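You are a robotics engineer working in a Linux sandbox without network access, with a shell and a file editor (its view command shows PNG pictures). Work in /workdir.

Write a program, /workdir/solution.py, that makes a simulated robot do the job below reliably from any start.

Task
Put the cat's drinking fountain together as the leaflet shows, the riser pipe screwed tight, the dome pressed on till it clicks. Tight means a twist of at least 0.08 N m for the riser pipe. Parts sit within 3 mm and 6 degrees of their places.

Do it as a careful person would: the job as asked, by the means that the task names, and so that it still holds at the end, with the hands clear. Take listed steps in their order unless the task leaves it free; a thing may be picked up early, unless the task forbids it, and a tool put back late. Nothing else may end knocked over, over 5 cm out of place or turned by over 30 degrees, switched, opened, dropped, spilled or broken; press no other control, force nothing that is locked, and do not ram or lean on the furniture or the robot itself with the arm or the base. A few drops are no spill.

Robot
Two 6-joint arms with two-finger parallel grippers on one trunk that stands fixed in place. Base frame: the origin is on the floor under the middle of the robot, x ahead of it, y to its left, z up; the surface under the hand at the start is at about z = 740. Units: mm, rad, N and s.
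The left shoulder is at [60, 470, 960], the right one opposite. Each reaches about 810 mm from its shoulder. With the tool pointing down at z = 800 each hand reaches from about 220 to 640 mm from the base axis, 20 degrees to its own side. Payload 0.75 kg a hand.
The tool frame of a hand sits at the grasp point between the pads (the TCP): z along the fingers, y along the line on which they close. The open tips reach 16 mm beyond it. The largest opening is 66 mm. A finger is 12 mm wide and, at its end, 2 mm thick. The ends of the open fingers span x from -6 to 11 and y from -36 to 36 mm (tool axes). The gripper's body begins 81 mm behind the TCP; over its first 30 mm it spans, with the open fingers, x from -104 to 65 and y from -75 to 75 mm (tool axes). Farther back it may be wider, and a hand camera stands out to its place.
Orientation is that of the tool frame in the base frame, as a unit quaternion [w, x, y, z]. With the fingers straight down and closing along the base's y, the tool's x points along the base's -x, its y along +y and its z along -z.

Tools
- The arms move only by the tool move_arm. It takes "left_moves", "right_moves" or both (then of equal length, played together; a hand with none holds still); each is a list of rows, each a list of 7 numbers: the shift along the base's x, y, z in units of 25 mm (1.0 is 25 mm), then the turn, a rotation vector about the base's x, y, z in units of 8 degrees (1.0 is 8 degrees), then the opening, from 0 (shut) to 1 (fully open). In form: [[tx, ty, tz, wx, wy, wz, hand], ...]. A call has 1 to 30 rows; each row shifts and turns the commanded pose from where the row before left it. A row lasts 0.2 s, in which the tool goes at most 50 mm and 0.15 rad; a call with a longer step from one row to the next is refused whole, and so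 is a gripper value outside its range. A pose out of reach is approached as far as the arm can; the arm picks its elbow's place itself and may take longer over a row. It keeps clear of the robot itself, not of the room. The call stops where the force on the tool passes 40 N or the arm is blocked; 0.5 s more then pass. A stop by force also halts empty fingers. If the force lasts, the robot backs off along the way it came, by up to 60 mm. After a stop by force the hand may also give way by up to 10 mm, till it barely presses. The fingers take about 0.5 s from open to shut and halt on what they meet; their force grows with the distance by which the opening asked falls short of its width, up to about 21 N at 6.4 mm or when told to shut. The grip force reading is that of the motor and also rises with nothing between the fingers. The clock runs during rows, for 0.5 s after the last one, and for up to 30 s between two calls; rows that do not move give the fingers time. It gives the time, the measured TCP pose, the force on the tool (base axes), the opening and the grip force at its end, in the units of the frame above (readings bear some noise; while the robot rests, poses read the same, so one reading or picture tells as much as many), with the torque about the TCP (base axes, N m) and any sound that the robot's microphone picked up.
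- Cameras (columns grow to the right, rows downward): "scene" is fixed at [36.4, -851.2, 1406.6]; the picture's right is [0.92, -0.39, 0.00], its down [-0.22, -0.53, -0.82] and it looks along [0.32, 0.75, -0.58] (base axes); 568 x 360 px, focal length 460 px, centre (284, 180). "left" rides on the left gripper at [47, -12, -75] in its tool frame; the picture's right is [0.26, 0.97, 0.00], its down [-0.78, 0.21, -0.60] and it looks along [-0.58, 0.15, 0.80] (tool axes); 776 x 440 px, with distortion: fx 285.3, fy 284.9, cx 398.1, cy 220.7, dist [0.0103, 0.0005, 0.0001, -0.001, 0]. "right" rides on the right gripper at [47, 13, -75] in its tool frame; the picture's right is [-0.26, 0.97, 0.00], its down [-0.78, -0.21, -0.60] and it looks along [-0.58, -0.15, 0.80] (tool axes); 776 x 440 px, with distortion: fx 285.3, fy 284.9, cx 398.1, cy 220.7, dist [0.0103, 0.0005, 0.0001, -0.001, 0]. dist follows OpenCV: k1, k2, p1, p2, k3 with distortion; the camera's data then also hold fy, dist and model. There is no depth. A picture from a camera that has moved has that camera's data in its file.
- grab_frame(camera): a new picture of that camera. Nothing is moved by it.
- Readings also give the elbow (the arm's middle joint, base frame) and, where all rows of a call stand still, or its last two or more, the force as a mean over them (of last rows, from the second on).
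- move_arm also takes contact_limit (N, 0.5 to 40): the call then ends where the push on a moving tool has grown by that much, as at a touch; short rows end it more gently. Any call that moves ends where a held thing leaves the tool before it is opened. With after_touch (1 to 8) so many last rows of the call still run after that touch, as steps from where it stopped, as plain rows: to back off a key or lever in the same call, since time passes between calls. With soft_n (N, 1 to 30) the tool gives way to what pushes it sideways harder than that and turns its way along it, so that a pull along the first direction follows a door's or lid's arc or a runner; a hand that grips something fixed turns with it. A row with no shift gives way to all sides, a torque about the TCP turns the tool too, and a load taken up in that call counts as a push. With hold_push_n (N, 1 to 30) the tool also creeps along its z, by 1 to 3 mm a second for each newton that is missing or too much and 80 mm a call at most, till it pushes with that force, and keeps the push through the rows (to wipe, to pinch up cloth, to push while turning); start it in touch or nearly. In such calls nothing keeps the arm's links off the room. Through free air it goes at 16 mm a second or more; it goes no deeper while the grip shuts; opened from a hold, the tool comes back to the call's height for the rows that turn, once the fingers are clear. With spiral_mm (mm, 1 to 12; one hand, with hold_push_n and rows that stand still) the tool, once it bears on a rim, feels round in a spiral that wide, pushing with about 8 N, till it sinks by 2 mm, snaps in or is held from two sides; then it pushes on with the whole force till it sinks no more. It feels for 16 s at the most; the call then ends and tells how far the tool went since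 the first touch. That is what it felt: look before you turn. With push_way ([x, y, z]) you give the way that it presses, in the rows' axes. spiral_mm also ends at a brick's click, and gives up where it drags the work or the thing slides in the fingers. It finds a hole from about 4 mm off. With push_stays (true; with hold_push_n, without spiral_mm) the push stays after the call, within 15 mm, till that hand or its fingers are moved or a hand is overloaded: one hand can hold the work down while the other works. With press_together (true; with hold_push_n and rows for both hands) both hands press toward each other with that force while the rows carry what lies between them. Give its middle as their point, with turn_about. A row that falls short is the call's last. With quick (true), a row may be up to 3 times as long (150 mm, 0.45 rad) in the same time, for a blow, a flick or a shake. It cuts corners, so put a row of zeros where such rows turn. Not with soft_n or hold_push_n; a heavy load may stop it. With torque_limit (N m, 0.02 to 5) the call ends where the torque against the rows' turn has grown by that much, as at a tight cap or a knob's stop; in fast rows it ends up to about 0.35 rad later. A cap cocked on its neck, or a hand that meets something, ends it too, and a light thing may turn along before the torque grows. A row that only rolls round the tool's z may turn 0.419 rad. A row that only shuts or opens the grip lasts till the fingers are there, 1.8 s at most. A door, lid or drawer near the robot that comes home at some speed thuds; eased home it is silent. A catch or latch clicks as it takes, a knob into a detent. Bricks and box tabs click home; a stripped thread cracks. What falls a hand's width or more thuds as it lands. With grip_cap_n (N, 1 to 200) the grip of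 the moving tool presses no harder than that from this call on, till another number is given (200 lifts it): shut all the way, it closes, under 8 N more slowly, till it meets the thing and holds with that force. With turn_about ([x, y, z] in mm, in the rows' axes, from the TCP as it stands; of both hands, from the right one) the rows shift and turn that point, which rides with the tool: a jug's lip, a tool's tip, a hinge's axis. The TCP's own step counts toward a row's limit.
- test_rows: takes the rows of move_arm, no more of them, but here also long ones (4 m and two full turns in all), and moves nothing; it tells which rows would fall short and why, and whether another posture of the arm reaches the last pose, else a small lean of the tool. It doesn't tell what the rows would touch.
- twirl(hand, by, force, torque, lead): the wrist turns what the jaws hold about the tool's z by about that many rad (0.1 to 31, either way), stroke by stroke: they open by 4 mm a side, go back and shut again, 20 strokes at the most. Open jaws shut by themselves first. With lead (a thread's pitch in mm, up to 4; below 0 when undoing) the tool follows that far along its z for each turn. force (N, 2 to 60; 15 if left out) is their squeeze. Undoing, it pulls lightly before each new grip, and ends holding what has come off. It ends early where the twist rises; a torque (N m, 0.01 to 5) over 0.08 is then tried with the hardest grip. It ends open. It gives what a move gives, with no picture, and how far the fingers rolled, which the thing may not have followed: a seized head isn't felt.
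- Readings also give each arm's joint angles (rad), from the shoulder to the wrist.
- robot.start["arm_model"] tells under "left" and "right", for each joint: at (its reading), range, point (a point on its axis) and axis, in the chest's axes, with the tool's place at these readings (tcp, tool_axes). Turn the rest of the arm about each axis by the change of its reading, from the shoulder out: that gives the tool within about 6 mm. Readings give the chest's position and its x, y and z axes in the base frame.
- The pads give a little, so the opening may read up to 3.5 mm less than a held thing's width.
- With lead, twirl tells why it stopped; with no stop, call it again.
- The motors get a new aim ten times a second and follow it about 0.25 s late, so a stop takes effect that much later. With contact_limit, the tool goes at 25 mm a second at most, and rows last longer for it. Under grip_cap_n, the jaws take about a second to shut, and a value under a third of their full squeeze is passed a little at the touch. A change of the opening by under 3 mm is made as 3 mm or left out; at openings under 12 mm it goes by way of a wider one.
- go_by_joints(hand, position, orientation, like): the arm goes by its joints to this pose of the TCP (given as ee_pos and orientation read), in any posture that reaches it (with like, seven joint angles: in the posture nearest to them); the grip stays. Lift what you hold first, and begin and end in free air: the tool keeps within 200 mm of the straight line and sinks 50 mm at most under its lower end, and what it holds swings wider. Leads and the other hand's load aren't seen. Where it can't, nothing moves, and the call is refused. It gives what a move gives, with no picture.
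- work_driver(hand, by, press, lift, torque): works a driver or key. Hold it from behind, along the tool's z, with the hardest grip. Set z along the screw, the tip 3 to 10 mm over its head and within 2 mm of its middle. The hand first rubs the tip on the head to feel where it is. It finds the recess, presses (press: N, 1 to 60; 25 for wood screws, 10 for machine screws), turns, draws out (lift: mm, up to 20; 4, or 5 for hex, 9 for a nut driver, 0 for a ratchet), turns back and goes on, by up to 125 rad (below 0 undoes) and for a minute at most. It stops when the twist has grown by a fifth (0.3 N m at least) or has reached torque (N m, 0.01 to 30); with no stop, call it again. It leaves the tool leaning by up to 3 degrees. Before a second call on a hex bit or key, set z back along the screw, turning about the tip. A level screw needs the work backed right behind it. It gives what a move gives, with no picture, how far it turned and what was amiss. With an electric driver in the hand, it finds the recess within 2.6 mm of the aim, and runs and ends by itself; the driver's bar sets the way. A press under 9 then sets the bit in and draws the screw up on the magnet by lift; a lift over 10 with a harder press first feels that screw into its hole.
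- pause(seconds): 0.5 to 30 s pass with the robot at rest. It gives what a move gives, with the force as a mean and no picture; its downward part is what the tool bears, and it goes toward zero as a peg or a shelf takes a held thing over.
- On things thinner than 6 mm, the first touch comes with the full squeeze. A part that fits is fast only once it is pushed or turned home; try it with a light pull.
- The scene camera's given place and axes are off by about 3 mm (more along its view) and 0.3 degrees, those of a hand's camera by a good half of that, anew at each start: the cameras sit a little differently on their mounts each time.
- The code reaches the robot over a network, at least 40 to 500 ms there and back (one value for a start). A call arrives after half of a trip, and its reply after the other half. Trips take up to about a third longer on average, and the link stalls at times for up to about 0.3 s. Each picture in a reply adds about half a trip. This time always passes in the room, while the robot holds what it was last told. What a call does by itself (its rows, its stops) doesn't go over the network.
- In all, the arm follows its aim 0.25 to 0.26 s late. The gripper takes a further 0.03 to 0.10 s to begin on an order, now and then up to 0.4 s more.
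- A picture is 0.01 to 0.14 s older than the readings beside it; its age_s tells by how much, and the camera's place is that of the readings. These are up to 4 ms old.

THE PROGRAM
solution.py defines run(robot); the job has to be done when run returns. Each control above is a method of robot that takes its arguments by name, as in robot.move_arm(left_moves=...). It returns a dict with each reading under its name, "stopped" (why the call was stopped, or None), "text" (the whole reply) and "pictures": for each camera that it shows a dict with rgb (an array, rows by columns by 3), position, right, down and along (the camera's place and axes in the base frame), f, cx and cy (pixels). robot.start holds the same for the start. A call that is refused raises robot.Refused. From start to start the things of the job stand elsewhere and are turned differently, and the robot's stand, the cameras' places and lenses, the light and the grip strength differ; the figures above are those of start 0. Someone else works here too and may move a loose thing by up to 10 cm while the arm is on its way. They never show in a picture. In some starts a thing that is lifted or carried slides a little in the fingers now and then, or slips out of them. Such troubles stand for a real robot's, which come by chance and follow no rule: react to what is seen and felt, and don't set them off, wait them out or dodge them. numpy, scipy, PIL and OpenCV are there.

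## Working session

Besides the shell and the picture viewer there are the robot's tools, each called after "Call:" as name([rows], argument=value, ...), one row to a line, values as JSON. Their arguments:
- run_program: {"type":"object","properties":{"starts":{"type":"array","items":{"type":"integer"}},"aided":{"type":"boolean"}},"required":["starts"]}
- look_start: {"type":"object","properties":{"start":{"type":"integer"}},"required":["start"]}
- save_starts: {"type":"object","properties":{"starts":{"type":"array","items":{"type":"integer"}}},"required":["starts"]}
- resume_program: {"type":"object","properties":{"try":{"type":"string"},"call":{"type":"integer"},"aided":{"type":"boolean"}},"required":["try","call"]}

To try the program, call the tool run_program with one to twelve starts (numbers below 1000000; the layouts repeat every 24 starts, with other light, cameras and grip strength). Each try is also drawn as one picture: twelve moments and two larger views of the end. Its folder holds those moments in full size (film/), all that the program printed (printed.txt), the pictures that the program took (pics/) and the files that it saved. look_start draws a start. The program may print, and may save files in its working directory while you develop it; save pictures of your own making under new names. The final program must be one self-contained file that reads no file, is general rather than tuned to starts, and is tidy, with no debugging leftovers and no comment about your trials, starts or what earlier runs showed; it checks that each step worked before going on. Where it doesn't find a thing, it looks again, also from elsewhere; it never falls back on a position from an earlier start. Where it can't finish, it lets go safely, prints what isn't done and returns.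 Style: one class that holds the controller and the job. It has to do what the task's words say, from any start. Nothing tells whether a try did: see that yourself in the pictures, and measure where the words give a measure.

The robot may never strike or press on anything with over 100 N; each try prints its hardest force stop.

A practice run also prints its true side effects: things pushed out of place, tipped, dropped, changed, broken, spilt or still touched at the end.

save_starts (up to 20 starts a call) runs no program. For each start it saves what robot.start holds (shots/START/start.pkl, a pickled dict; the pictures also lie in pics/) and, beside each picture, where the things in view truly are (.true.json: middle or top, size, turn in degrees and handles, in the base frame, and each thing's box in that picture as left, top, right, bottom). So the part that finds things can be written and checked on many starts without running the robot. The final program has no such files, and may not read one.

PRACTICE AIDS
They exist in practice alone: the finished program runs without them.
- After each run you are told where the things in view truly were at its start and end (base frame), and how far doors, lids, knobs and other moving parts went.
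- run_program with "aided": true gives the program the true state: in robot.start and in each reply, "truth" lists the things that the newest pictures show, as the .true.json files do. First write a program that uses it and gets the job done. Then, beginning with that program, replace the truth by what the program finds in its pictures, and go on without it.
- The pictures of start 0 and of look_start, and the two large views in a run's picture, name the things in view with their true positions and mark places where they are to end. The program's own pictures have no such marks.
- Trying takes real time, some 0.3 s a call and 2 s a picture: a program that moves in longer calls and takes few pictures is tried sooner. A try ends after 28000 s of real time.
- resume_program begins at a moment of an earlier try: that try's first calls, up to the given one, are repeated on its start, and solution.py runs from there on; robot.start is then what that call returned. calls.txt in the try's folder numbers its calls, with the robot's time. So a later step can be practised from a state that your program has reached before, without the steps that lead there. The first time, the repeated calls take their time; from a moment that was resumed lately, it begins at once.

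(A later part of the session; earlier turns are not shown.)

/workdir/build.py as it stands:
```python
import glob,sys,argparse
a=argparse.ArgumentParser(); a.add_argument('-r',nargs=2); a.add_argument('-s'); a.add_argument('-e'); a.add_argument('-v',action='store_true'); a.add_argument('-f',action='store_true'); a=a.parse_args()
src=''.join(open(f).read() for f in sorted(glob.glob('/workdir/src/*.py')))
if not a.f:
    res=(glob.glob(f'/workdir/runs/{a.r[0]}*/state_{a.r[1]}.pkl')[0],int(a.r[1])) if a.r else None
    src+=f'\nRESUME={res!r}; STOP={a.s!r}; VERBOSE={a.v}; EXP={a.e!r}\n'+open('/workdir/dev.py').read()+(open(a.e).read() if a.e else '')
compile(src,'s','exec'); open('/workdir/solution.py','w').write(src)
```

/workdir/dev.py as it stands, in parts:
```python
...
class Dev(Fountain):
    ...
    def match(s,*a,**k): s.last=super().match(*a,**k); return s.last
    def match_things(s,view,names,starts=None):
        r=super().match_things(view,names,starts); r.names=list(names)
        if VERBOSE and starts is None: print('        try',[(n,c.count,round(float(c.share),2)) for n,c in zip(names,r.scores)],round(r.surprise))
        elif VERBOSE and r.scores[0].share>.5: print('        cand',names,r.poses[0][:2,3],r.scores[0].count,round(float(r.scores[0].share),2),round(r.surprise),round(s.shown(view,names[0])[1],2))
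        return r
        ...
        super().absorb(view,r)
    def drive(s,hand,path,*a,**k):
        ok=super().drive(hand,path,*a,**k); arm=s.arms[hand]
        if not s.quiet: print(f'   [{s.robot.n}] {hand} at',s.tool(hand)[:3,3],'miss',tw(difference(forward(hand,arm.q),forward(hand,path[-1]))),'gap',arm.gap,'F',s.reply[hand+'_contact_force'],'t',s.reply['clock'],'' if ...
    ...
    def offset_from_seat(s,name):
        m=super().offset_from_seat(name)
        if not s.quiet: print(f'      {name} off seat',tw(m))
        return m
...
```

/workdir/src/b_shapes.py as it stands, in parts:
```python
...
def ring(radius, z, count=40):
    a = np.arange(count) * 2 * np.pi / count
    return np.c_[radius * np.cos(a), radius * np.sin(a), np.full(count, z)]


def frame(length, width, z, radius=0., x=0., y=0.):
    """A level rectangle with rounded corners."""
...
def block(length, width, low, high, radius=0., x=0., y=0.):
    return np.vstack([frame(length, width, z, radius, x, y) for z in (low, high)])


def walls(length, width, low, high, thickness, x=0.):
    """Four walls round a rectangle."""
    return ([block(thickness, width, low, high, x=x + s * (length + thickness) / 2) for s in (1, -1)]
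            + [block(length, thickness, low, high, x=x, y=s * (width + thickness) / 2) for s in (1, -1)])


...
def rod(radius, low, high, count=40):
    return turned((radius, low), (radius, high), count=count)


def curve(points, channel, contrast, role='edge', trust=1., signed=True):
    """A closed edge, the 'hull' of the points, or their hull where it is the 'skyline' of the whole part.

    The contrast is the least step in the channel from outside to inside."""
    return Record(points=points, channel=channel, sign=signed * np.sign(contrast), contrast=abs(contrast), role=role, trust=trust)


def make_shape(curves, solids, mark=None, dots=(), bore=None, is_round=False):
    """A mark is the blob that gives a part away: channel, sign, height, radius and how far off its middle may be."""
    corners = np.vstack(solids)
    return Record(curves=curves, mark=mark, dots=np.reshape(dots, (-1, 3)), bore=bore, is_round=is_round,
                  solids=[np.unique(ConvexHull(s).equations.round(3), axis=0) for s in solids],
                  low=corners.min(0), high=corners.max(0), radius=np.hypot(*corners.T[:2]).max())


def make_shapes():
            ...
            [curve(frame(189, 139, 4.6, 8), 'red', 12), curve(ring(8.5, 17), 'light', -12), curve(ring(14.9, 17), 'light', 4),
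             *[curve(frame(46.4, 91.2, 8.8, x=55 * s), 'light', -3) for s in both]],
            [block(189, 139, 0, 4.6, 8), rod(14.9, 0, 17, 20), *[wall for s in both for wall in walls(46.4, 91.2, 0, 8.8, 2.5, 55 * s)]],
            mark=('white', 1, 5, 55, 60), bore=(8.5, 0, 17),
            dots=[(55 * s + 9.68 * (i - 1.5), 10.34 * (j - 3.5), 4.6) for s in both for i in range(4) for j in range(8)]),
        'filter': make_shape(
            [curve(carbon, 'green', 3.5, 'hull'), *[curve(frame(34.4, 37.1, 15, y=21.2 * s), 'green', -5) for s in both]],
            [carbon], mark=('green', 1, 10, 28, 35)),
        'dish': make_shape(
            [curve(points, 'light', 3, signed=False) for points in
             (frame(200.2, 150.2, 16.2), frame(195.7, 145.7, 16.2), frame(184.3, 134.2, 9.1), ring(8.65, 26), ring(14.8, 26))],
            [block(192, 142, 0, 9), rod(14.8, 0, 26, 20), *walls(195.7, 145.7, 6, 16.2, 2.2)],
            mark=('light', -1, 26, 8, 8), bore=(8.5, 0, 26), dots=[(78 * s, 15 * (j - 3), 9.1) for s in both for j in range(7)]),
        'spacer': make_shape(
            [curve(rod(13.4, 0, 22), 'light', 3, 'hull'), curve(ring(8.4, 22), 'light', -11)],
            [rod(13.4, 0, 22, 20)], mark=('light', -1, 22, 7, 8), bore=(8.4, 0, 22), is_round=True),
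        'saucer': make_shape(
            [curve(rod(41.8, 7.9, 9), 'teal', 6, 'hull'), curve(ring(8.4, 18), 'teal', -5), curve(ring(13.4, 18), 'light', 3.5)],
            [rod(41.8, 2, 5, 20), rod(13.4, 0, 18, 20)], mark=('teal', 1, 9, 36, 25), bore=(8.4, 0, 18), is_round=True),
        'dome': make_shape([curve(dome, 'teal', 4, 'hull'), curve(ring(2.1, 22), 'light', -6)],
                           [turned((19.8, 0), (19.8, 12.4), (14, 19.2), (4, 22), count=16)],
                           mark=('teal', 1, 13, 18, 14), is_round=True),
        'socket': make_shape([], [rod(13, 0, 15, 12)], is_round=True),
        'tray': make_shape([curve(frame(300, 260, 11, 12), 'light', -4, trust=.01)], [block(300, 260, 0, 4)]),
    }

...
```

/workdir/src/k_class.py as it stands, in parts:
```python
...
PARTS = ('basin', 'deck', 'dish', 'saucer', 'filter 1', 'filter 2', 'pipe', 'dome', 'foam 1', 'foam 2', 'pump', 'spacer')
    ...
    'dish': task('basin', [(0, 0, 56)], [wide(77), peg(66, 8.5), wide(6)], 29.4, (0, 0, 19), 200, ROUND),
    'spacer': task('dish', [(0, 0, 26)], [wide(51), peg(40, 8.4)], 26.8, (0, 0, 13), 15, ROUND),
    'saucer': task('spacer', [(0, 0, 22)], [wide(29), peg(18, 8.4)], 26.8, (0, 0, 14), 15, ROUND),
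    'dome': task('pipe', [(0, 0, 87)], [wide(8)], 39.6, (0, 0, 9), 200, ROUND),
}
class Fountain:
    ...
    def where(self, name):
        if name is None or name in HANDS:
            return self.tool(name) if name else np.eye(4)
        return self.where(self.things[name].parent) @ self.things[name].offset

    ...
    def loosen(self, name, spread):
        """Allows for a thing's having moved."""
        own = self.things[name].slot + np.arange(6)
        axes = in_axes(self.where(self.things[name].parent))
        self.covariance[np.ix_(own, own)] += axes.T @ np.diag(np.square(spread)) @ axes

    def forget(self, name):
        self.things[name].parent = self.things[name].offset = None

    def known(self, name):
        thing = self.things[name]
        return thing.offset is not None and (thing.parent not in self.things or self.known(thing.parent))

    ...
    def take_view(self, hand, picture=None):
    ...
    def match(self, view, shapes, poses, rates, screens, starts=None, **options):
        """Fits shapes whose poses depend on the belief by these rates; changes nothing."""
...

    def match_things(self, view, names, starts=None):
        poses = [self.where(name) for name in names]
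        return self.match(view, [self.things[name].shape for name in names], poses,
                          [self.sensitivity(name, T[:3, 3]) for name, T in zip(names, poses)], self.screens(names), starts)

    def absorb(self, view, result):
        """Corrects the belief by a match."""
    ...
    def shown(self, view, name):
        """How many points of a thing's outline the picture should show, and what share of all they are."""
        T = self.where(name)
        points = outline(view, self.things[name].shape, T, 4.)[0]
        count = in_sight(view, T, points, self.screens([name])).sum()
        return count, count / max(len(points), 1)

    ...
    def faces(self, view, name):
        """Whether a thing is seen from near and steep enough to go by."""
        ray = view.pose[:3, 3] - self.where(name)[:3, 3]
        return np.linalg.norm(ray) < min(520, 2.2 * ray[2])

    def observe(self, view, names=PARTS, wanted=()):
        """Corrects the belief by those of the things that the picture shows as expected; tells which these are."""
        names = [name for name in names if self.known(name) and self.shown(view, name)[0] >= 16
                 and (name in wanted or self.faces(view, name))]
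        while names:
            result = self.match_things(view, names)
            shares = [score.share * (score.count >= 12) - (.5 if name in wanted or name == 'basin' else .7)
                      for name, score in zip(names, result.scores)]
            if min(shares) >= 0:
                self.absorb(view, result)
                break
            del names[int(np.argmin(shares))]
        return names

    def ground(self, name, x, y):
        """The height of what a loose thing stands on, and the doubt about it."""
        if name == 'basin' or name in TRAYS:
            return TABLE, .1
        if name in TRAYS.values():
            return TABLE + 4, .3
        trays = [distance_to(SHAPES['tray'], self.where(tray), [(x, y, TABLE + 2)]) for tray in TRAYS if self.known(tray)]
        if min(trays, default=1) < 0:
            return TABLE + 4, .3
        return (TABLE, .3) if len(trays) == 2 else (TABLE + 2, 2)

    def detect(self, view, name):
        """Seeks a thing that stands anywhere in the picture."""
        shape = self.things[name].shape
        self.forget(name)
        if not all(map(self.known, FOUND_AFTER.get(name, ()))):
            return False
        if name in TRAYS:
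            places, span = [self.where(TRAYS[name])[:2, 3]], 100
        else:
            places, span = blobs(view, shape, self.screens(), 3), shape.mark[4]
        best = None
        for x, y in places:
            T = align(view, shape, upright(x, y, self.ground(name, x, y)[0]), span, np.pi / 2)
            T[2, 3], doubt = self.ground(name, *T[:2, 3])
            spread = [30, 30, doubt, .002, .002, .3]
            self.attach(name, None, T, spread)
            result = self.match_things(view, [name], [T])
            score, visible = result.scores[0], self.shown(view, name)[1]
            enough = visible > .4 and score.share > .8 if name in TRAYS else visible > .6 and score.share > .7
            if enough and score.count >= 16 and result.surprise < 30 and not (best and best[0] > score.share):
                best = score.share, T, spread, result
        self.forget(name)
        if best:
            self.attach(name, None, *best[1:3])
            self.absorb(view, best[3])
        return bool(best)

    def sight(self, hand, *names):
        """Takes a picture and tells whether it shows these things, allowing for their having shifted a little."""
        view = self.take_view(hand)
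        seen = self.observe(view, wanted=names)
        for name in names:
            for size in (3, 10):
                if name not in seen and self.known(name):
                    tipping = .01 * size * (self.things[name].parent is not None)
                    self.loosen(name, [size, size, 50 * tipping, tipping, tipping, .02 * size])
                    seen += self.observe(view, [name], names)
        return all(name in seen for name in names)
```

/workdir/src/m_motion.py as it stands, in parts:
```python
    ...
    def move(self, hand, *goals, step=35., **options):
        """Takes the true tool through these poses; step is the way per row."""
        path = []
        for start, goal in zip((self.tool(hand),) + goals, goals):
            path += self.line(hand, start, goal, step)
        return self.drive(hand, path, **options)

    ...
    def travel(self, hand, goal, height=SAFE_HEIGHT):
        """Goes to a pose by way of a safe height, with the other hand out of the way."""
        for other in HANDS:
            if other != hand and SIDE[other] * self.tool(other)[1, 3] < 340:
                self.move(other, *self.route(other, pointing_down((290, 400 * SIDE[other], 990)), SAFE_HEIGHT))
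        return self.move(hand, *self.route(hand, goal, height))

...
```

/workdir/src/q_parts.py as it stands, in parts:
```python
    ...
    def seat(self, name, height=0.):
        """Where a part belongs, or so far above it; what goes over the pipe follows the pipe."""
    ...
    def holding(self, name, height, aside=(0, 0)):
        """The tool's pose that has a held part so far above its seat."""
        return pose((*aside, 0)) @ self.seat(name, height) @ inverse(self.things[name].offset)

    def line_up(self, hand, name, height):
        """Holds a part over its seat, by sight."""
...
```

View /workdir/pics/b.png

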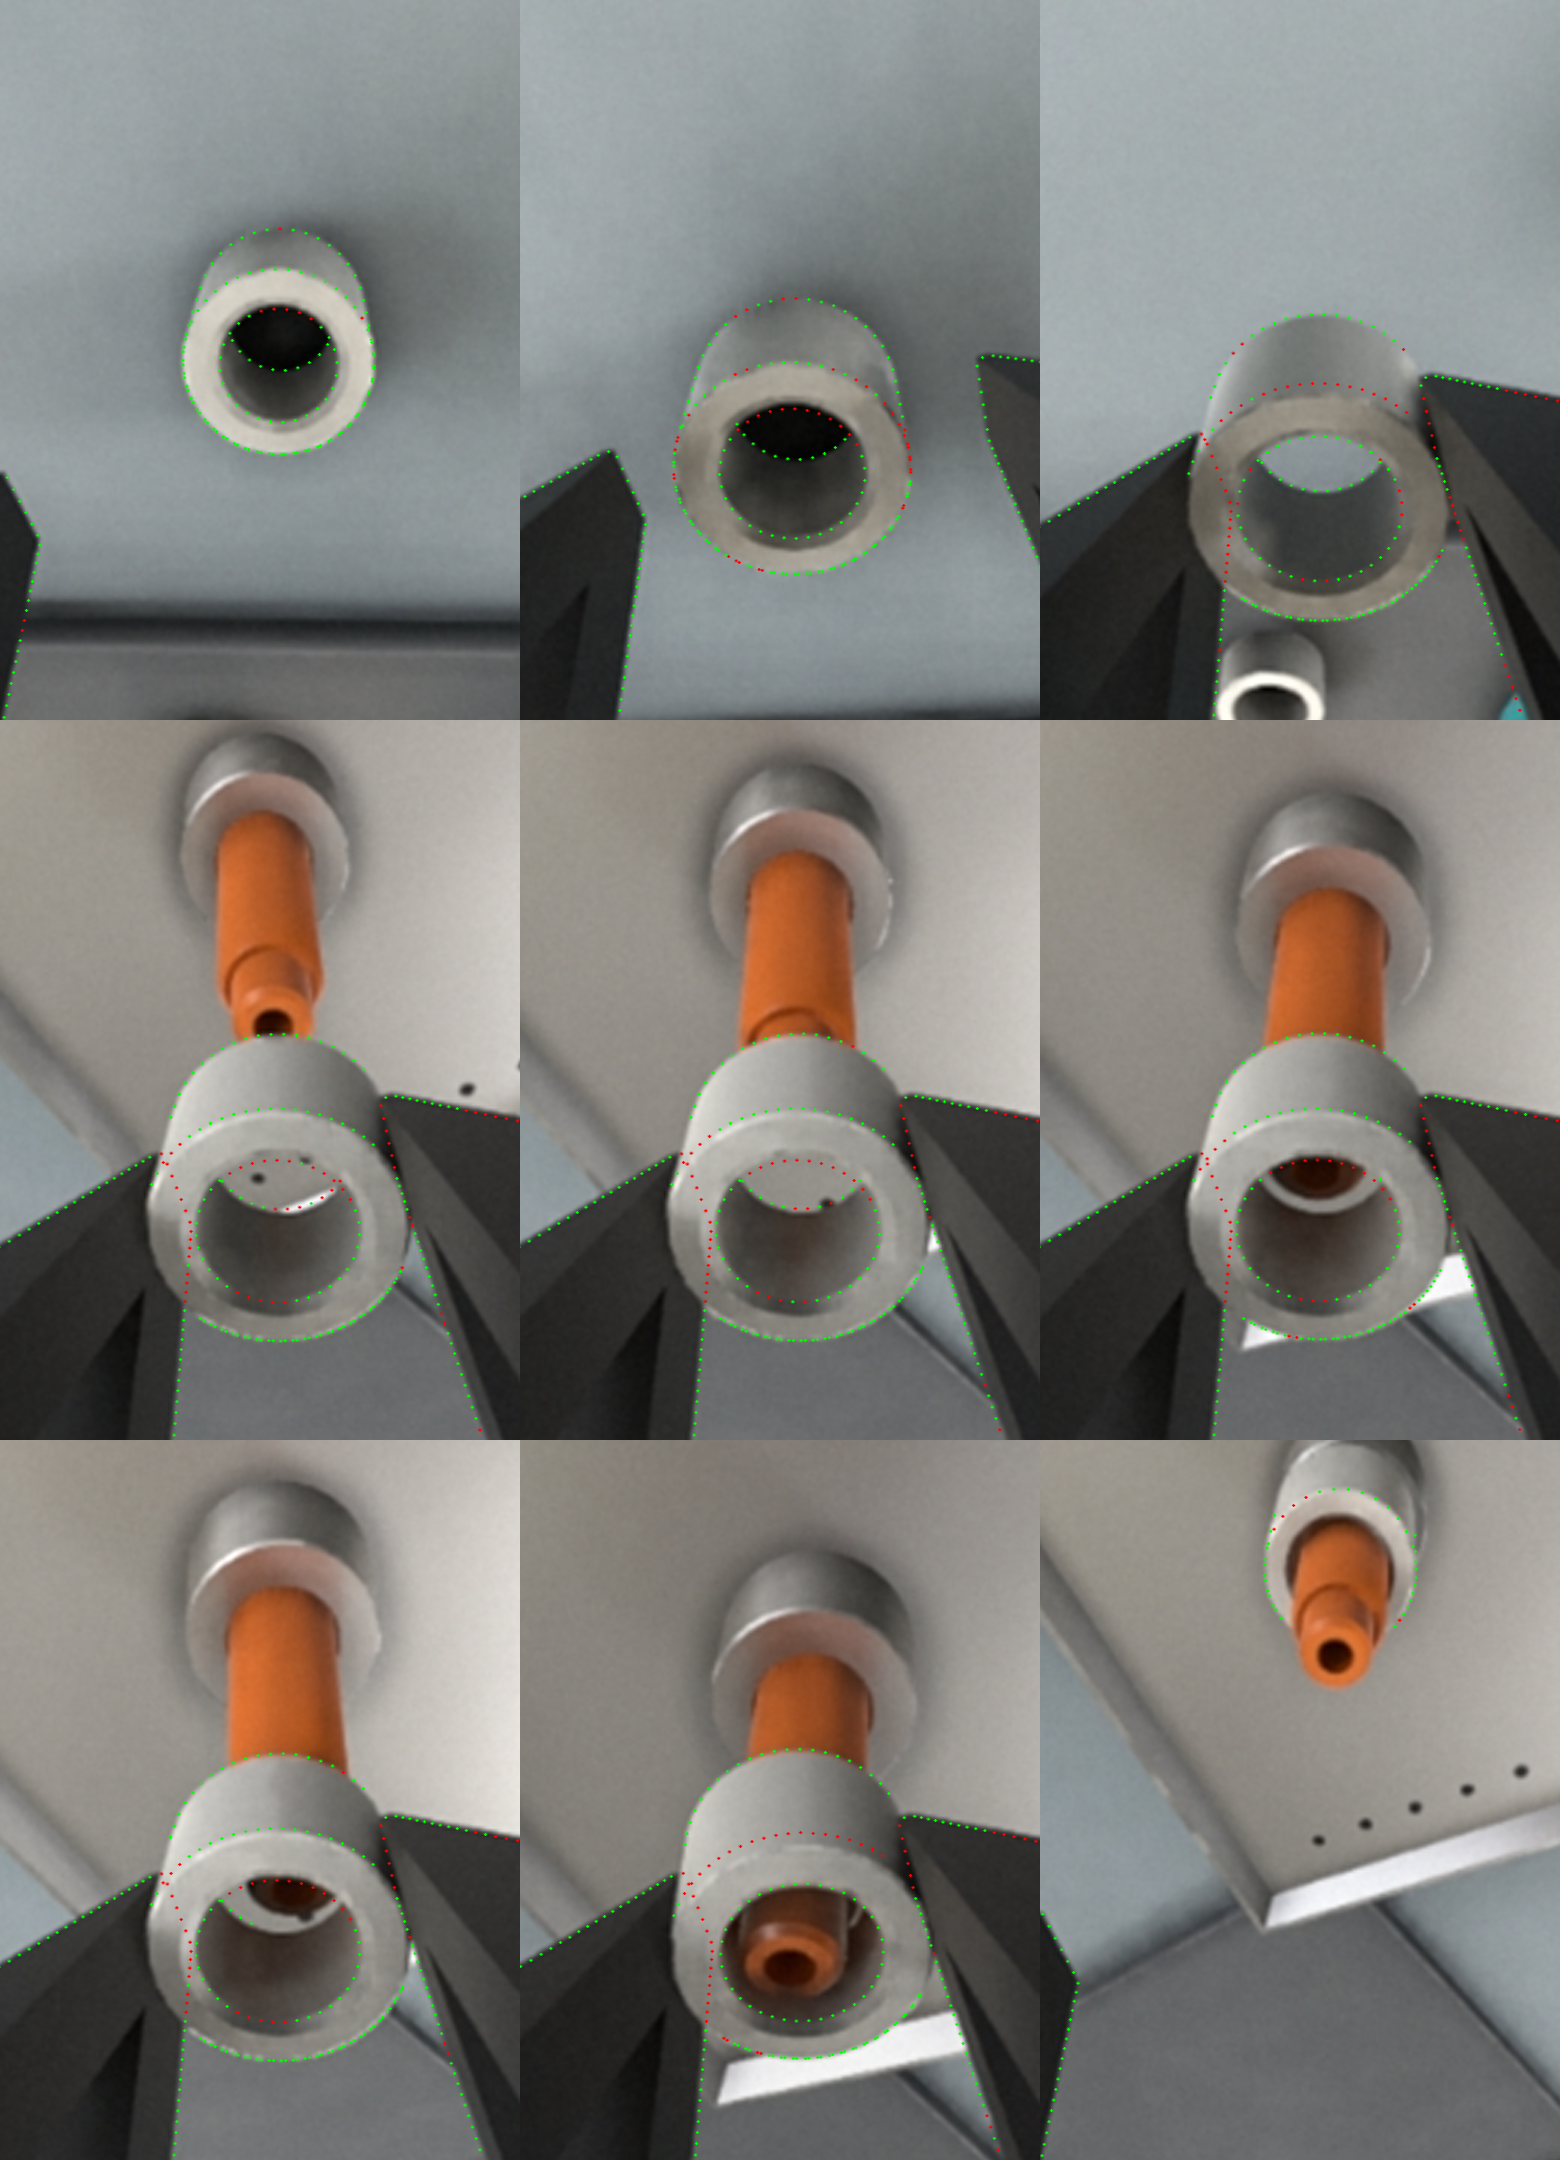

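```bash
cd /workdir; python - <<'E'
p='src/b_shapes.py'; s=open(p).read()
s=s.replace('''def make_shape(curves, solids, mark=None, dots=(), bore=None, is_round=False):
    """A mark is the blob that gives a part away: channel, sign, height, radius and how far off its middle may be."""
    corners = np.vstack(solids)
    return Record(curves=curves, mark=mark,''','''def glints(*edges, role='edge'):
    """Edges of bright steel, whose sides may be lighter or darker."""
    return [curve(points, 'light', 3, role, signed=False) for points in edges]


def make_shape(curves, solids, mark=None, dots=(), bore=None, is_round=False, plain=None):
    """A mark is the blob that gives a part away: channel, sign, height, radius and how far off its middle may be.

    The plain curves, if given, are those by which it is first known."""
    corners = np.vstack(solids)
    return Record(curves=curves, plain=plain or curves, mark=mark,''')
a=s.index("        'dish': make_shape("); b=s.index("        'saucer': make_shape(")
s=s[:a]+'''        'dish': make_shape(
            glints(frame(200.2, 150.2, 16.2), frame(195.7, 145.7, 16.2), frame(184.3, 134.2, 9.1), ring(8.65, 26), ring(14.8, 26)),
            [block(192, 142, 0, 9), rod(14.8, 0, 26, 20), *walls(195.7, 145.7, 6, 16.2, 2.2)],
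            mark=('light', -1, 26, 8, 8), bore=(8.5, 0, 26), dots=[(78 * s, 15 * (j - 3), 9.1) for s in both for j in range(7)],
            plain=[curve(frame(200, 150, 16.2), 'light', 6), curve(ring(8.5, 26), 'light', -10), curve(ring(14.7, 26), 'light', 2.5)]),
        'spacer': make_shape(
            glints(rod(13.7, 0, 22), role='hull') + glints(ring(13.7, 22), ring(8.7, 22), ring(9, 0)),
            [rod(13.7, 0, 22, 20)], mark=('light', -1, 22, 7, 8), bore=(9, 0, 22), is_round=True,
            plain=[curve(rod(13.5, 0, 22), 'light', 3, 'hull'), curve(ring(8.5, 22), 'light', -11)]),
'''+s[b:]
open(p,'w').write(s)

p='src/k_class.py'; s=open(p).read()
s=s.replace('''    def match_things(self, view, names, starts=None):
        poses = [self.where(name) for name in names]
        return self.match(view, [self.things[name].shape for name in names], poses,''','''    def match_things(self, view, names, starts=None, shapes=None):
        poses = [self.where(name) for name in names]
        return self.match(view, shapes or [self.things[name].shape for name in names], poses,''')
s=s.replace('''        shape = self.things[name].shape
        self.forget(name)
        if not all(map''','''        shape = Record(**vars(self.things[name].shape))
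        shape.curves = shape.plain
        self.forget(name)
        if not all(map''')
s=s.replace("result = self.match_things(view, [name], [T])\n","result = self.match_things(view, [name], [T], [shape])\n")
a=s.index("    def observe("); b=s.index("    def ground(")
s=s[:a]+'''    def observe(self, view, wanted=None):
        """Corrects the belief by the things that the picture shows as expected; tells which these are."""
        names = [name for name in PARTS if self.known(name) and self.shown(view, name)[0] >= 16
                 and (name == wanted or self.faces(view, name))]
        while names:
            result = self.match_things(view, names)
            shares = [score.share * (score.count >= 12) - (.5 if name == 'basin' else .7) for name, score in zip(names, result.scores)]
            if min(shares) >= 0:
                self.absorb(view, result)
                break
            del names[int(np.argmin(shares))]
        return names

'''+s[b:]
a=s.index("    def sight(")
s=s[:a]+'''    def sight(self, hand, name):
        """Takes a picture and tells whether it shows a thing, allowing for its having shifted a little."""
        view = self.take_view(hand)
        if name in self.observe(view, name):
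            return True
        if not self.known(name) or self.shown(view, name)[0] < 16:
            return False
        before, trials = self.covariance, []
        for size, least in ((0, .48), (3, .6), (10, .66)):
            tipping = .01 * size * (self.things[name].parent is not None)
            self.covariance = before.copy()
            self.loosen(name, [size, size, 50 * tipping, tipping, tipping, .02 * size])
            result = self.match_things(view, [name])
            trials.append((result.scores[0].share * (result.scores[0].count >= 12) - least, self.covariance, result))
        merit, covariance, result = max(trials, key=lambda trial: trial[0])
        self.covariance = covariance if merit >= 0 else before
        if merit >= 0:
            self.absorb(view, result)
        return merit >= 0
'''
open(p,'w').write(s)
p='dev.py'; s=open(p).read()
s=s.replace("def match_things(s,view,names,starts=None):\n        r=super().match_things(view,names,starts)","def match_things(s,view,names,starts=None,shapes=None):\n        r=super().match_things(view,names,starts,shapes)")
s=s.replace("    def drive(s,","    def sight(s,hand,name):\n        ok=super().sight(hand,name)\n        if not ok: print(f'   [{s.robot.n}] NOT SEEN',name)\n        return ok\n    def drive(s,")
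open(p,'w').write(s)
E
grep -n "observe(\|sight(" src/*.py | grep -v "def "; sed -i "s/peg(40, 8.4)/peg(40, 9)/; s/26.8, (0, 0, 13), 15/27, (0, 0, 13), 15/" src/k_class.py;  python build.py -r 027 327 -s "put dome"
```

```text
src/c_vision.py:116:    seen = in_sight(view, T, points, screens)
src/c_vision.py:139:    points = shape.dots[in_sight(view, T, shape.dots, wider)]
src/k_class.py:162:        free = in_sight(view, view.pose, far, [(shape, T, 3.) for shape, T in self.fingers(hand)])
src/k_class.py:222:        count = in_sight(view, T, points, self.screens([name])).sum()
src/k_class.py:295:        if name in self.observe(view, name):
src/p_job.py:20:                    self.observe(view)
src/p_job.py:36:            if self.sight(hand, name):
src/p_job.py:44:                self.observe(view)
src/p_job.py:54:        if not self.sight(hand, name):
src/p_job.py:145:            if not self.sight(hand, 'basin'):
src/q_parts.py:38:        if not self.sight(way.hand, 'pipe'):
src/q_parts.py:58:        return hand if self.sight(hand, name) else None
src/q_parts.py:83:            if not self.sight(hand, name):
src/q_parts.py:117:        return self.arms[hand].gap > self.things[name].task.width - 8 and self.sight(hand, name)
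src/q_parts.py:163:                if not self.sight(hand, name):
src/q_parts.py:188:        if not self.sight(hand, name):
```

Call:
resume_program(try="027_start0", call=327, aided=true)

```text
start 0: the program ran to its end; ended at 671 s after 64 calls; force stops 0; side effects: cf dome is still touched; picture: runs/028_start0/film.png
truly, at the start (base frame, mm): fountain basin middle [585.0, -87.0, 771.0], turned 80.0 degrees; water pump middle [485.0, 124.0, 764.0], turned -82.0 degrees; foam block middle [426.0, 218.0, 759.0], turned 63.0 degrees; foam block middle [417.0, 107.0, 759.0], turned -84.0 degrees; filter deck middle [603.0, 207.0, 752.0], turned -90.0 degrees; carbon filter middle [452.0, 300.0, 751.0], turned -93.0 degrees; carbon filter middle [273.0, 160.0, 747.0], turned 143.0 degrees; drinking dish middle [600.0, -373.0, 757.0], turned -90.0 degrees; spacer middle [325.0, -378.0, 751.0], turned 77.0 degrees; cascade saucer middle [448.0, -301.0, 753.0], turned -90.0 degrees; riser pipe middle [423.0, -395.0, 791.0], turned -90.0 degrees; bubbler dome middle [445.0, -465.0, 755.0], turned -90.0 degrees; dish tray middle [535.0, -373.0, 749.0], turned -90.0 degrees; filter tray middle [535.0, 207.0, 745.0], turned -90.0 degrees
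truly, at the end (base frame, mm): fountain basin middle [295.0, -33.0, 771.0], turned 78.0 degrees; filter deck middle [295.0, -32.0, 790.0], turned -102.0 degrees; carbon filter middle [283.0, -87.0, 794.0], turned -102.0 degrees; carbon filter middle [306.0, 21.0, 794.0], turned 78.0 degrees; drinking dish middle [296.0, -32.0, 809.0], turned -102.0 degrees; spacer middle [295.0, -32.0, 833.0], turned 134.0 degrees; cascade saucer middle [295.0, -33.0, 853.0], turned -41.0 degrees; riser pipe middle [295.0, -33.0, 826.0], turned 142.0 degrees; bubbler dome middle [444.0, -465.0, 811.0], turned -90.0 degrees; dish tray middle [535.0, -373.0, 749.0], turned -90.0 degrees; filter tray middle [535.0, 207.0, 745.0], turned -90.0 degrees
F [0.4, -1.0, -3.5] t 654.2 
   [381] right at [300.8 -25.5 939.3] miss [-0.5  0.2 -0.1  0.1  0.1  0. ] gap 65.8 F [0.3, 0.5, -4.1] t 655.6 
   [382] right saw dish:314/0.88 saucer:124/0.99 pipe:19/0.95 S 10 cam [ 0.   0.   0.4 -0.  -0.  -0. ]
      saucer off seat [-0.2 -0.8  0.8 -0.2  0.3  0.3]
      truth spacer [295.0, -32.0, 833.0] [822.0, 844.0] 134.0 0 err [ 5.   0.5 -0.2] -85.6
      truth saucer [295.0, -33.0, 853.0] [844.0, 862.0] -41.0 0 err [4.8 0.7 0.6] 89.7
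      truth dome [445.0, -465.0, 755.0] [744.0, 766.0] -90.0 0 err [6.3 1.1 0.3] -86.4
=== dome at call 382, t 655.6
   plan dome right cost 14 lean 0.0 seat [ 0.  0. 87.] 0.52 room 18.8 9.4
   [383] right at [ 452.8 -463.5  807.6] miss [-2.4  0.2 -0.5  0.3 -0.1 -0.1] gap 65.8 F [1.0, -0.8, 2.9] t 661.9 
   [384] right saw dome:76/0.99 S 4 cam [ 0.3 -0.1 -0.8 -0.  -0.   0. ]
   [385] right at [ 453.4 -464.1  776. ] miss [-1.  -1.  -1.5 -0.1  0.3  0.3] gap 55.7 F [-5.3, -1.0, 1.8] t 663.7 
   [386] right saw dome:93/0.96 S 1 cam [ 0.   0.  -0.3 -0.   0.   0. ]
   [387] right at [ 455.  -463.9  762.5] miss [ 0.5 -0.6 -1.1  0.  -0.1 -0. ] gap 55.7 F [0.3, -0.8, 2.2] t 665.6 
   [388] right grip 0 gap 38.9 21.1
   [389] right at [ 455.2 -463.3  787.3] miss [-0.2  0.2 -0.1  0.   0.2  0.1] gap 38.9 F [-0.2, 1.4, -3.4] t 669.2 
   [390] right at [ 454.4 -463.1  818.1] miss [-0.8  0.2  0.7  0.1 -0.   0.2] gap 38.9 F [-0.9, 0.4, -4.5] t 670.9 
   [391] right saw dome:80/0.93 S 0 cam [-0. -0. -0.  0. -0. -0.]
      truth spacer [295.0, -32.0, 833.0] [822.0, 844.0] 134.0 0 err [ 5.1  0.6 -0.3] -85.6
      truth saucer [295.0, -33.0, 853.0] [844.0, 862.0] -41.0 0 err [4.9 0.8 0.5] 89.7
      truth dome [444.0, -465.0, 811.0] [799.0, 822.0] -90.0 0 err [5.5 1.4 1.5] -86.7
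=== put dome at call 391, t 670.9
      truth spacer [295.0, -32.0, 833.0] [822.0, 844.0] 134.0 0 err [ 5.1  0.6 -0.3] -85.6
      truth saucer [295.0, -33.0, 853.0] [844.0, 862.0] -41.0 0 err [4.9 0.8 0.5] 89.7
      truth dome [444.0, -465.0, 811.0] [799.0, 822.0] -90.0 0 err [5.5 1.4 1.5] -86.7
=== end at call 391, t 670.9
[ 28.3  -2.4  -1.9 -60.8  -1.4 -22.5   0.    0.2  -0.1   4.9  -0.1   0.    0.    2.2  -1.3   2.   -0.2  -1.8   0.    0.    0.   -0.   -0.   -0. ] [ 1.9 -5.1  2.7  1.3 -2.4 -2.3  4.8 15.1  7.6  2.4  2.5  3.3]
[ -4.6  -6.9   3.2  19.9 -32.5 -54.5   0.    0.2  -0.4   8.    1.7   0.   -0.9   0.7   0.6   1.3  -2.4   1.1   0.1  -0.1  -0.5  -0.1  -0.2  -0. ] [-5.8 -9.6 -6.9  1.  11.8  6.7  5.6 12.   7.9  1.4  1.9  3.5]
```

```bash
cd /workdir; sed -n '/=== spacer/,/=== dome/p' runs/028*/printed.txt | cut -c1-150 | grep -v truth; sed -i "s/task('pipe', \[(0, 0, 87)\], \[wide(8)\]/task('pipe', [(0, 0, 84)], [wide(11)]/" src/k_class.py; cat > e1.py <<'E'
def experiment(s,hand,name):
    arm=s.arms[hand]; s.things[name].seat[2,3]=84
    def tr():
        s.sight(hand,name); s.offset_from_seat(name); print('      T',[(t['centre'],t['foot_top_z'],t['tilt']) for t in s.robot.truth if t['name'] in('riser pipe','bubbler dome')])
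    s.travel(hand,s.holding(name,31)); tr()
    s.line_up(hand,name,16); tr()
    for h in (10,6,2,-2):
        s.move(hand,s.holding(name,h),step=3,free=False); s.loosen(name,[.3,.3,.3,.01,.01,.01]); tr()
    G=s.holding(name,0)
    for f in (6,10,15,20,25,30):
        s.move(hand,G,step=3,free=False,push=(0,0,-f)); s.loosen(name,[.3,.3,.3,.01,.01,.01]); tr()
    s.move(hand,G,step=3,free=False)
    return True
E
python build.py -r 028 391 -e e1.py
```

```text
=== spacer at call 327, t 569.0
   plan spacer right cost 13 lean 0.0 seat [ 0.  0. 26.] -0.52 room 50 7.0
   [328] right at [ 334.8 -374.8  805.6] miss [-0.   1.6 -2.  -0.  -0.2  0. ] gap 65.8 F [1.5, 0.8, 2.2] t 574.8 
   [329] right saw saucer:87/1.00 spacer:138/0.97 S 5 cam [ 0.3 -0.2  0.2 -0.1  0.1 -0. ]
   [330] right at [ 334.2 -374.3  775.4] miss [-0.5  2.1 -1.4  0.2 -0.2  0.5] gap 42.9 F [1.2, 0.9, 2.4] t 576.7 
   [331] right saw saucer:30/1.00 spacer:170/0.76 S 2 cam [ 0.2  0.2 -0.1 -0.   0.1  0. ]
   [332] right at [ 334.3 -376.6  761.1] miss [-0.6 -0.  -1.8 -0.2  0.1  0.4] gap 42.9 F [-2.7, -1.0, 2.5] t 578.7 
   [333] right at [ 335.  -376.4  763.2] miss [ 0.1  0.2  0.3 -0.1 -0.   0.3] gap 42.9 F [-1.4, 0.0, -4.1] t 580.0 
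   [334] right grip 0 gap 25.2 14.4
   [335] right at [ 338.2 -374.6  790.6] miss [ 1.6  1.1  1.4  0.3 -0.4  0. ] gap 25.2 F [-0.8, 0.1, -3.8] t 583.6 
   [336] right at [ 338.4 -373.8  821.5] miss [ 0.2  0.8  0.8  0.2 -0.1 -0. ] gap 25.2 F [-0.4, -0.2, -4.1] t 585.3 
   [337] right saw spacer:143/0.76 S 3 cam [ 0. -0. -0.  0.  0.  0.]
=== put spacer at call 337, t 585.3
   [338] right at [303.2 -28.6 920. ] miss [ 0.3 -2.5  3.5 -0.2 -0.2  0. ] gap 25.2 F [-0.3, -1.6, 1.8] t 590.4 
   [339] right saw dish:291/0.93 spacer:146/0.77 S 24 cam [-0.   0.1  0.3  0.   0.   0.1]
   [340] right at [303.5 -25.  906.4] miss [0.  0.3 3.3 0.4 0.1 0.2] gap 25.2 F [-3.8, -8.5, -0.1] t 592.5 
   [341] right saw dish:294/0.91 spacer:146/0.72 S 3 cam [ 0.1  0.   0.2 -0.  -0.   0. ]
      spacer off seat [ 0.1  0.9 58.9  0.6 -0.1  0.3]
   [342] right at [303.4 -25.4 890.9] miss [-0.1 -0.1  0.7  0.3  0.1 -0.1] gap 25.2 F [0.5, 0.5, 1.5] t 595.1 
   [343] right saw dish:288/0.90 spacer:134/0.80 S 2 cam [-0.1  0.1  0.  -0.   0.   0. ]
      spacer off seat [-0.2  0.5 43.1  0.3  0.1 -0. ]
    tuck spacer 40 0
   [344] right at [304.4 -30.3 895.6] miss [ 0.5 -0.   0.4  0.2  0.2 -0.3] gap 25.2 F [4.1, 7.6, -0.9] t 597.5 
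   [345] right saw dish:289/0.90 spacer:136/0.77 S 3 cam [ 0.  -0.2  0.1  0.   0.   0. ]
   [346] right at [304.7 -30.1 887.6] miss [ 1.  -0.   0.9  0.1 -0.  -0. ] gap 25.2 F [1.3, 1.1, 2.4] t 599.9 
   [347] right at [305.  -26.1 889.3] miss [ 1.4  2.4  2.5  0.4 -0.3  0. ] gap 25.2 F [-3.3, -8.1, 0.2] t 601.5 
   [348] right at [303.5 -22.  888.4] miss [ 0.   3.2  3.8  0.8 -0.5  0.2] gap 25.2 F [-3.8, -8.2, -0.4] t 603.4 
   [349] right at [303.4 -24.8 881.5] miss [-0.1  0.5  1.9  0.4 -0.4  0.1] gap 25.2 F [0.7, 1.1, 2.2] t 605.4 
   [350] right saw dish:280/0.91 spacer:131/0.83 S 4 cam [ 0.  -0.1 -0.1  0.  -0.   0. ]
      spacer off seat [-0.3  0.4 33.7 -0.5  0.   0.3]
   [351] right at [303.4 -25.1 847.9] miss [-0.1  0.4  3.2 -0.  -0.2  0.2] gap 25.2 F [-0.4, -0.1, 7.8] t 609.0 
   [352] right grip 34 gap 34.2 0.1
   [353] right at [303.7 -25.7 887.5] miss [ 0.3  0.1 -0.6 -0.2 -0.1  0.1] gap 34.2 F [-0.2, 0.2, -3.1] t 611.9 
   [354] right at [303.4 -26.4 912.3] miss [-0.3 -0.6 -0.2  0.1  0.  -0.1] gap 66.1 F [-0.3, -0.1, -3.2] t 613.2 
   [355] right saw dish:365/0.85 pipe:33/0.94 spacer:46/0.91 S 2 cam [ 0.1 -0.   0.3 -0.  -0.  -0. ]
      spacer off seat [ 0.2  0.4  0.1 -0.  -0.3  0.2]
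=== saucer at call 355, t 613.2
   plan saucer right cost 15 lean 0.0 seat [ 0.  0. 22.] 0.0 room 50 8.0
   [356] right at [ 457.1 -297.9  813.6] miss [ 0.4 -0.1 -0.   0.  -0.   0.1] gap 66.1 F [0.9, 0.3, 1.6] t 619.2 
   [357] right saw saucer:190/0.99 S 2 cam [ 0.1  0.1 -0.5 -0.  -0.  -0. ]
   [358] right at [ 455.5 -298.   782.3] miss [-0.9  0.  -0.7  0.2  0.2  0.1] gap 42.9 F [-0.1, -0.8, 1.6] t 621.2 
   [359] right saw saucer:200/0.85 S 3 cam [ 0.   0.1 -0.4 -0.  -0.  -0. ]
   [360] right at [ 456.4 -297.6  768.8] miss [-0.1  0.6 -0.2  0.1 -0.  -0.3] gap 42.9 F [-4.3, -2.0, 2.3] t 623.2 
   [361] right grip 0 gap 26.1 12.8
   [362] right at [ 457.4 -297.4  793.7] miss [ 0.5  0.1 -0.3  0.1 -0.2  0. ] gap 26.1 F [1.0, -0.5, -4.2] t 627.0 
   [363] right at [ 457.3 -297.3  822.8] miss [-0.1  0.1 -0.9 -0.   0.   0. ] gap 26.1 F [-0.9, -1.0, -4.4] t 628.8 
   [364] right saw saucer:190/0.78 S 1 cam [ 0.  0. -0. -0. -0. -0.]
=== put saucer at call 364, t 628.8
   [365] right at [300.7 -27.4 917.8] miss [ 0.2 -0.5  1.  -0.1 -0.1 -0.2] gap 26.1 F [1.0, -0.2, 2.0] t 633.7 
   [366] right saw dish:117/0.99 saucer:191/0.92 S 2 cam [ 0.  -0.   0.1  0.  -0.   0. ]
   [367] right at [300.3 -27.3 902.4] miss [-0.3 -0.3  0.9 -0.2 -0.3 -0.2] gap 26.1 F [1.4, 1.0, 1.8] t 635.7 
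   [368] right saw dish:140/0.96 saucer:191/0.92 S 1 cam [-0.1 -0.  -0.   0.   0.  -0. ]
      saucer off seat [-0.2 -0.3 35.  -0.2 -0.3 -0.1]
   [369] right at [299.9 -25.8 890.1] miss [-0.9  1.2  1.6  0.1  0.1 -0.1] gap 26.1 F [0.7, 1.8, 2.2] t 638.2 
   [370] right saw dish:186/0.89 saucer:192/0.92 S 1 cam [ 0.  -0.1 -0.1  0.  -0.  -0. ]
      saucer off seat [-1.2  0.9 22.5 -0.1  0.1  0. ]
    tuck saucer 18 0
   [371] right at [300.3 -30.4 892.9] miss [-0.6  1.  -0.  -0.2 -0.2  0.3] gap 26.1 F [5.0, 9.5, -1.4] t 640.4 
   [372] right saw dish:140/0.97 saucer:191/0.93 S 0 cam [ 0. -0.  0.  0. -0.  0.]
   [373] right at [301.2 -31.1 885.1] miss [ 0.3  0.2  0.6  0.3  0.2 -0.1] gap 26.1 F [0.2, 0.7, 2.5] t 642.5 
   [374] right at [301.4 -27.6 887.2] miss [ 0.7  2.3  2.7  0.4 -0.3 -0.2] gap 26.1 F [-3.1, -8.4, 0.5] t 643.9 
   [375] right at [302.  -23.1 887.2] miss [ 1.3  3.8  4.5  1.  -0.4 -0. ] gap 26.1 F [-4.2, -8.5, 2.4] t 645.9 
   [376] right at [300.5 -26.2 877.8] miss [-0.1  0.7  0.2  0.3  0.  -0. ] gap 25.8 F [0.3, 1.7, 2.2] t 647.8 
   [377] right saw dish:203/0.89 pipe:31/0.94 S 3 cam [-0.2  0.  -0.2  0.   0.  -0. ]
   [377] right saw saucer:184/0.96 S 19 cam [ 0.  0. -0.  0. -0. -0.]
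      saucer off seat [-0.5 -0.5 10.5 -7.5  1.   1.8]
   [378] right at [301.1 -26.5 868.6] miss [ 0.3  2.   3.8  0.4 -0.1  0.1] gap 25.8 F [3.6, 7.3, -0.3] t 650.9 
   [379] right grip 33.8 gap 33.9 0.1
   [380] right at [301.2 -25.7 914.4] miss [ 0.2  0.8  0.8  0.2 -0.  -0.1] gap 33.9 F [0.4, -1.0, -3.5] t 654.2 
   [381] right at [300.8 -25.5 939.3] miss [-0.5  0.2 -0.1  0.1  0.1  0. ] gap 65.8 F [0.3, 0.5, -4.1] t 655.6 
   [382] right saw dish:314/0.88 saucer:124/0.99 pipe:19/0.95 S 10 cam [ 0.   0.   0.4 -0.  -0.  -0. ]
      saucer off seat [-0.2 -0.8  0.8 -0.2  0.3  0.3]
=== dome at call 382, t 655.6
```

Call:
resume_program(try="028_start0", call=391, aided=true)

```text
start 0: the program ran to its end; ended at 707 s after 30 calls; force stops 2, the hardest at 49 N; side effects: none; picture: runs/029_start0/film.png
truly, at the start (base frame, mm): fountain basin middle [585.0, -87.0, 771.0], turned 80.0 degrees; water pump middle [485.0, 124.0, 764.0], turned -82.0 degrees; foam block middle [426.0, 218.0, 759.0], turned 63.0 degrees; foam block middle [417.0, 107.0, 759.0], turned -84.0 degrees; filter deck middle [603.0, 207.0, 752.0], turned -90.0 degrees; carbon filter middle [452.0, 300.0, 751.0], turned -93.0 degrees; carbon filter middle [273.0, 160.0, 747.0], turned 143.0 degrees; drinking dish middle [600.0, -373.0, 757.0], turned -90.0 degrees; spacer middle [325.0, -378.0, 751.0], turned 77.0 degrees; cascade saucer middle [448.0, -301.0, 753.0], turned -90.0 degrees; riser pipe middle [423.0, -395.0, 791.0], turned -90.0 degrees; bubbler dome middle [445.0, -465.0, 755.0], turned -90.0 degrees; dish tray middle [535.0, -373.0, 749.0], turned -90.0 degrees; filter tray middle [535.0, 207.0, 745.0], turned -90.0 degrees
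truly, at the end (base frame, mm): fountain basin middle [295.0, -33.0, 771.0], turned 78.0 degrees; drinking dish middle [295.0, -33.0, 809.0], turned -102.0 degrees; spacer middle [295.0, -33.0, 833.0], turned 134.0 degrees; cascade saucer middle [295.0, -34.0, 853.0], turned -39.0 degrees; bubbler dome middle [295.0, -33.0, 874.0], turned -27.0 degrees; filter tray middle [535.0, 207.0, 745.0], turned -90.0 degrees
 ['stops so far: 2, the hardest at 49 N', 'stopped in row 5 (right hand): the force on the tool passed its limit at 49 N (the readings are from after the stop); the commanded pose is now the measured one']
   [415] right at [299.6 -32.  863.6] miss [ -0.8  -3.1 -15.5  -1.4   0.7  -0. ] gap 34.8 F [0.2, -0.6, 0.5] t 700.4 STOPPED
   [416] right saw dish:211/0.87 saucer:90/1.00 dome:83/0.92 S 3 cam [-0.  -0.2 -0.  -0.   0.  -0. ]
      dome off seat [-0.2 -1.1  0.9 -0.5  0.8 -2.8]
      T [([295.0, -33.0, 826.0], [778.0, 873.0], 0), ([295.0, -33.0, 874.0], [863.0, 886.0], 0)]
   [417] move_arm None ['stops so far: 2, the hardest at 49 N']
   [417] right at [299.7 -31.9 869.5] miss [-0.7 -3.  -9.6 -1.4  0.6  0.1] gap 34.8 F [0.0, 0.2, -9.2] t 703.1 
   [418] move_arm None ['stops so far: 2, the hardest at 49 N']
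   [418] right grip 46.6 gap 46.7 0.0
   [419] move_arm None ['stops so far: 2, the hardest at 49 N']
   [419] right at [302.2 -28.1 925.5] miss [ 0.4  0.6 -0.8 -0.2  0.1  0. ] gap 46.7 F [-0.1, 0.7, -5.0] t 705.9 
   [420] move_arm None ['stops so far: 2, the hardest at 49 N']
   [420] right at [302.5 -28.4 951.5] miss [ 0.4 -0.3  1.  -0.  -0.2 -0.1] gap 65.8 F [0.3, -0.4, -2.7] t 707.2 
   [421] right saw dish:313/0.89 saucer:100/1.00 dome:67/0.82 S 23 cam [ 0.   0.2  0.6  0.  -0.1 -0. ]
      dome off seat [-0.  -0.5  3.2 -0.7  1.  -2.7]
Traceback (most recent call last):
  File "solution.py", line 1441, in run
    try: f.work()
         ~~~~~~^^
  File "solution.py", line 1346, in work
    self.install(name)
    ~~~~~~~~~~~~^^^^^^
  File "solution.py", line 1433, in install
    super().install(name)
    ~~~~~~~~~~~~~~~^^^^^^
  File "solution.py", line 1336, in install
    raise RuntimeError(f"I can't fit the {name}")
RuntimeError: I can't fit the dome
      truth spacer [295.0, -33.0, 833.0] [822.0, 844.0] 134.0 0 err [ 4.8  1.2 -0.3] -84.4
      truth saucer [295.0, -34.0, 853.0] [844.0, 862.0] -39.0 0 err [4.9 1.6 0.2] 89.7
      truth dome [295.0, -33.0, 874.0] [863.0, 885.0] -27.0 0 err [4.7 0.7 3. ] -78.1
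=== end at call 421, t 707.2
[ 28.3  -2.4  -1.8 -60.8  -1.5 -22.4   0.    0.2  -0.1   4.9  -0.1   0.    0.    2.2  -1.3   2.   -0.3  -1.8   0.    0.    0.   -0.   -0.    0. ] [ 1.9 -5.1  2.7  1.3 -2.4 -2.3  4.8 15.1  7.6  2.4  2.5  3.3]
[ -4.6  -7.1   3.2  19.9 -32.6 -54.5   0.    0.2  -0.7   7.7   2.4   0.   -0.9   0.7   0.6   1.4  -2.4   1.1   0.    0.1   0.3   1.   -0.9   0.4] [ 0.  -3.   2.8  3.3 -2.6  0.   5.5 12.1  8.3  1.3  2.2  4.1]
```

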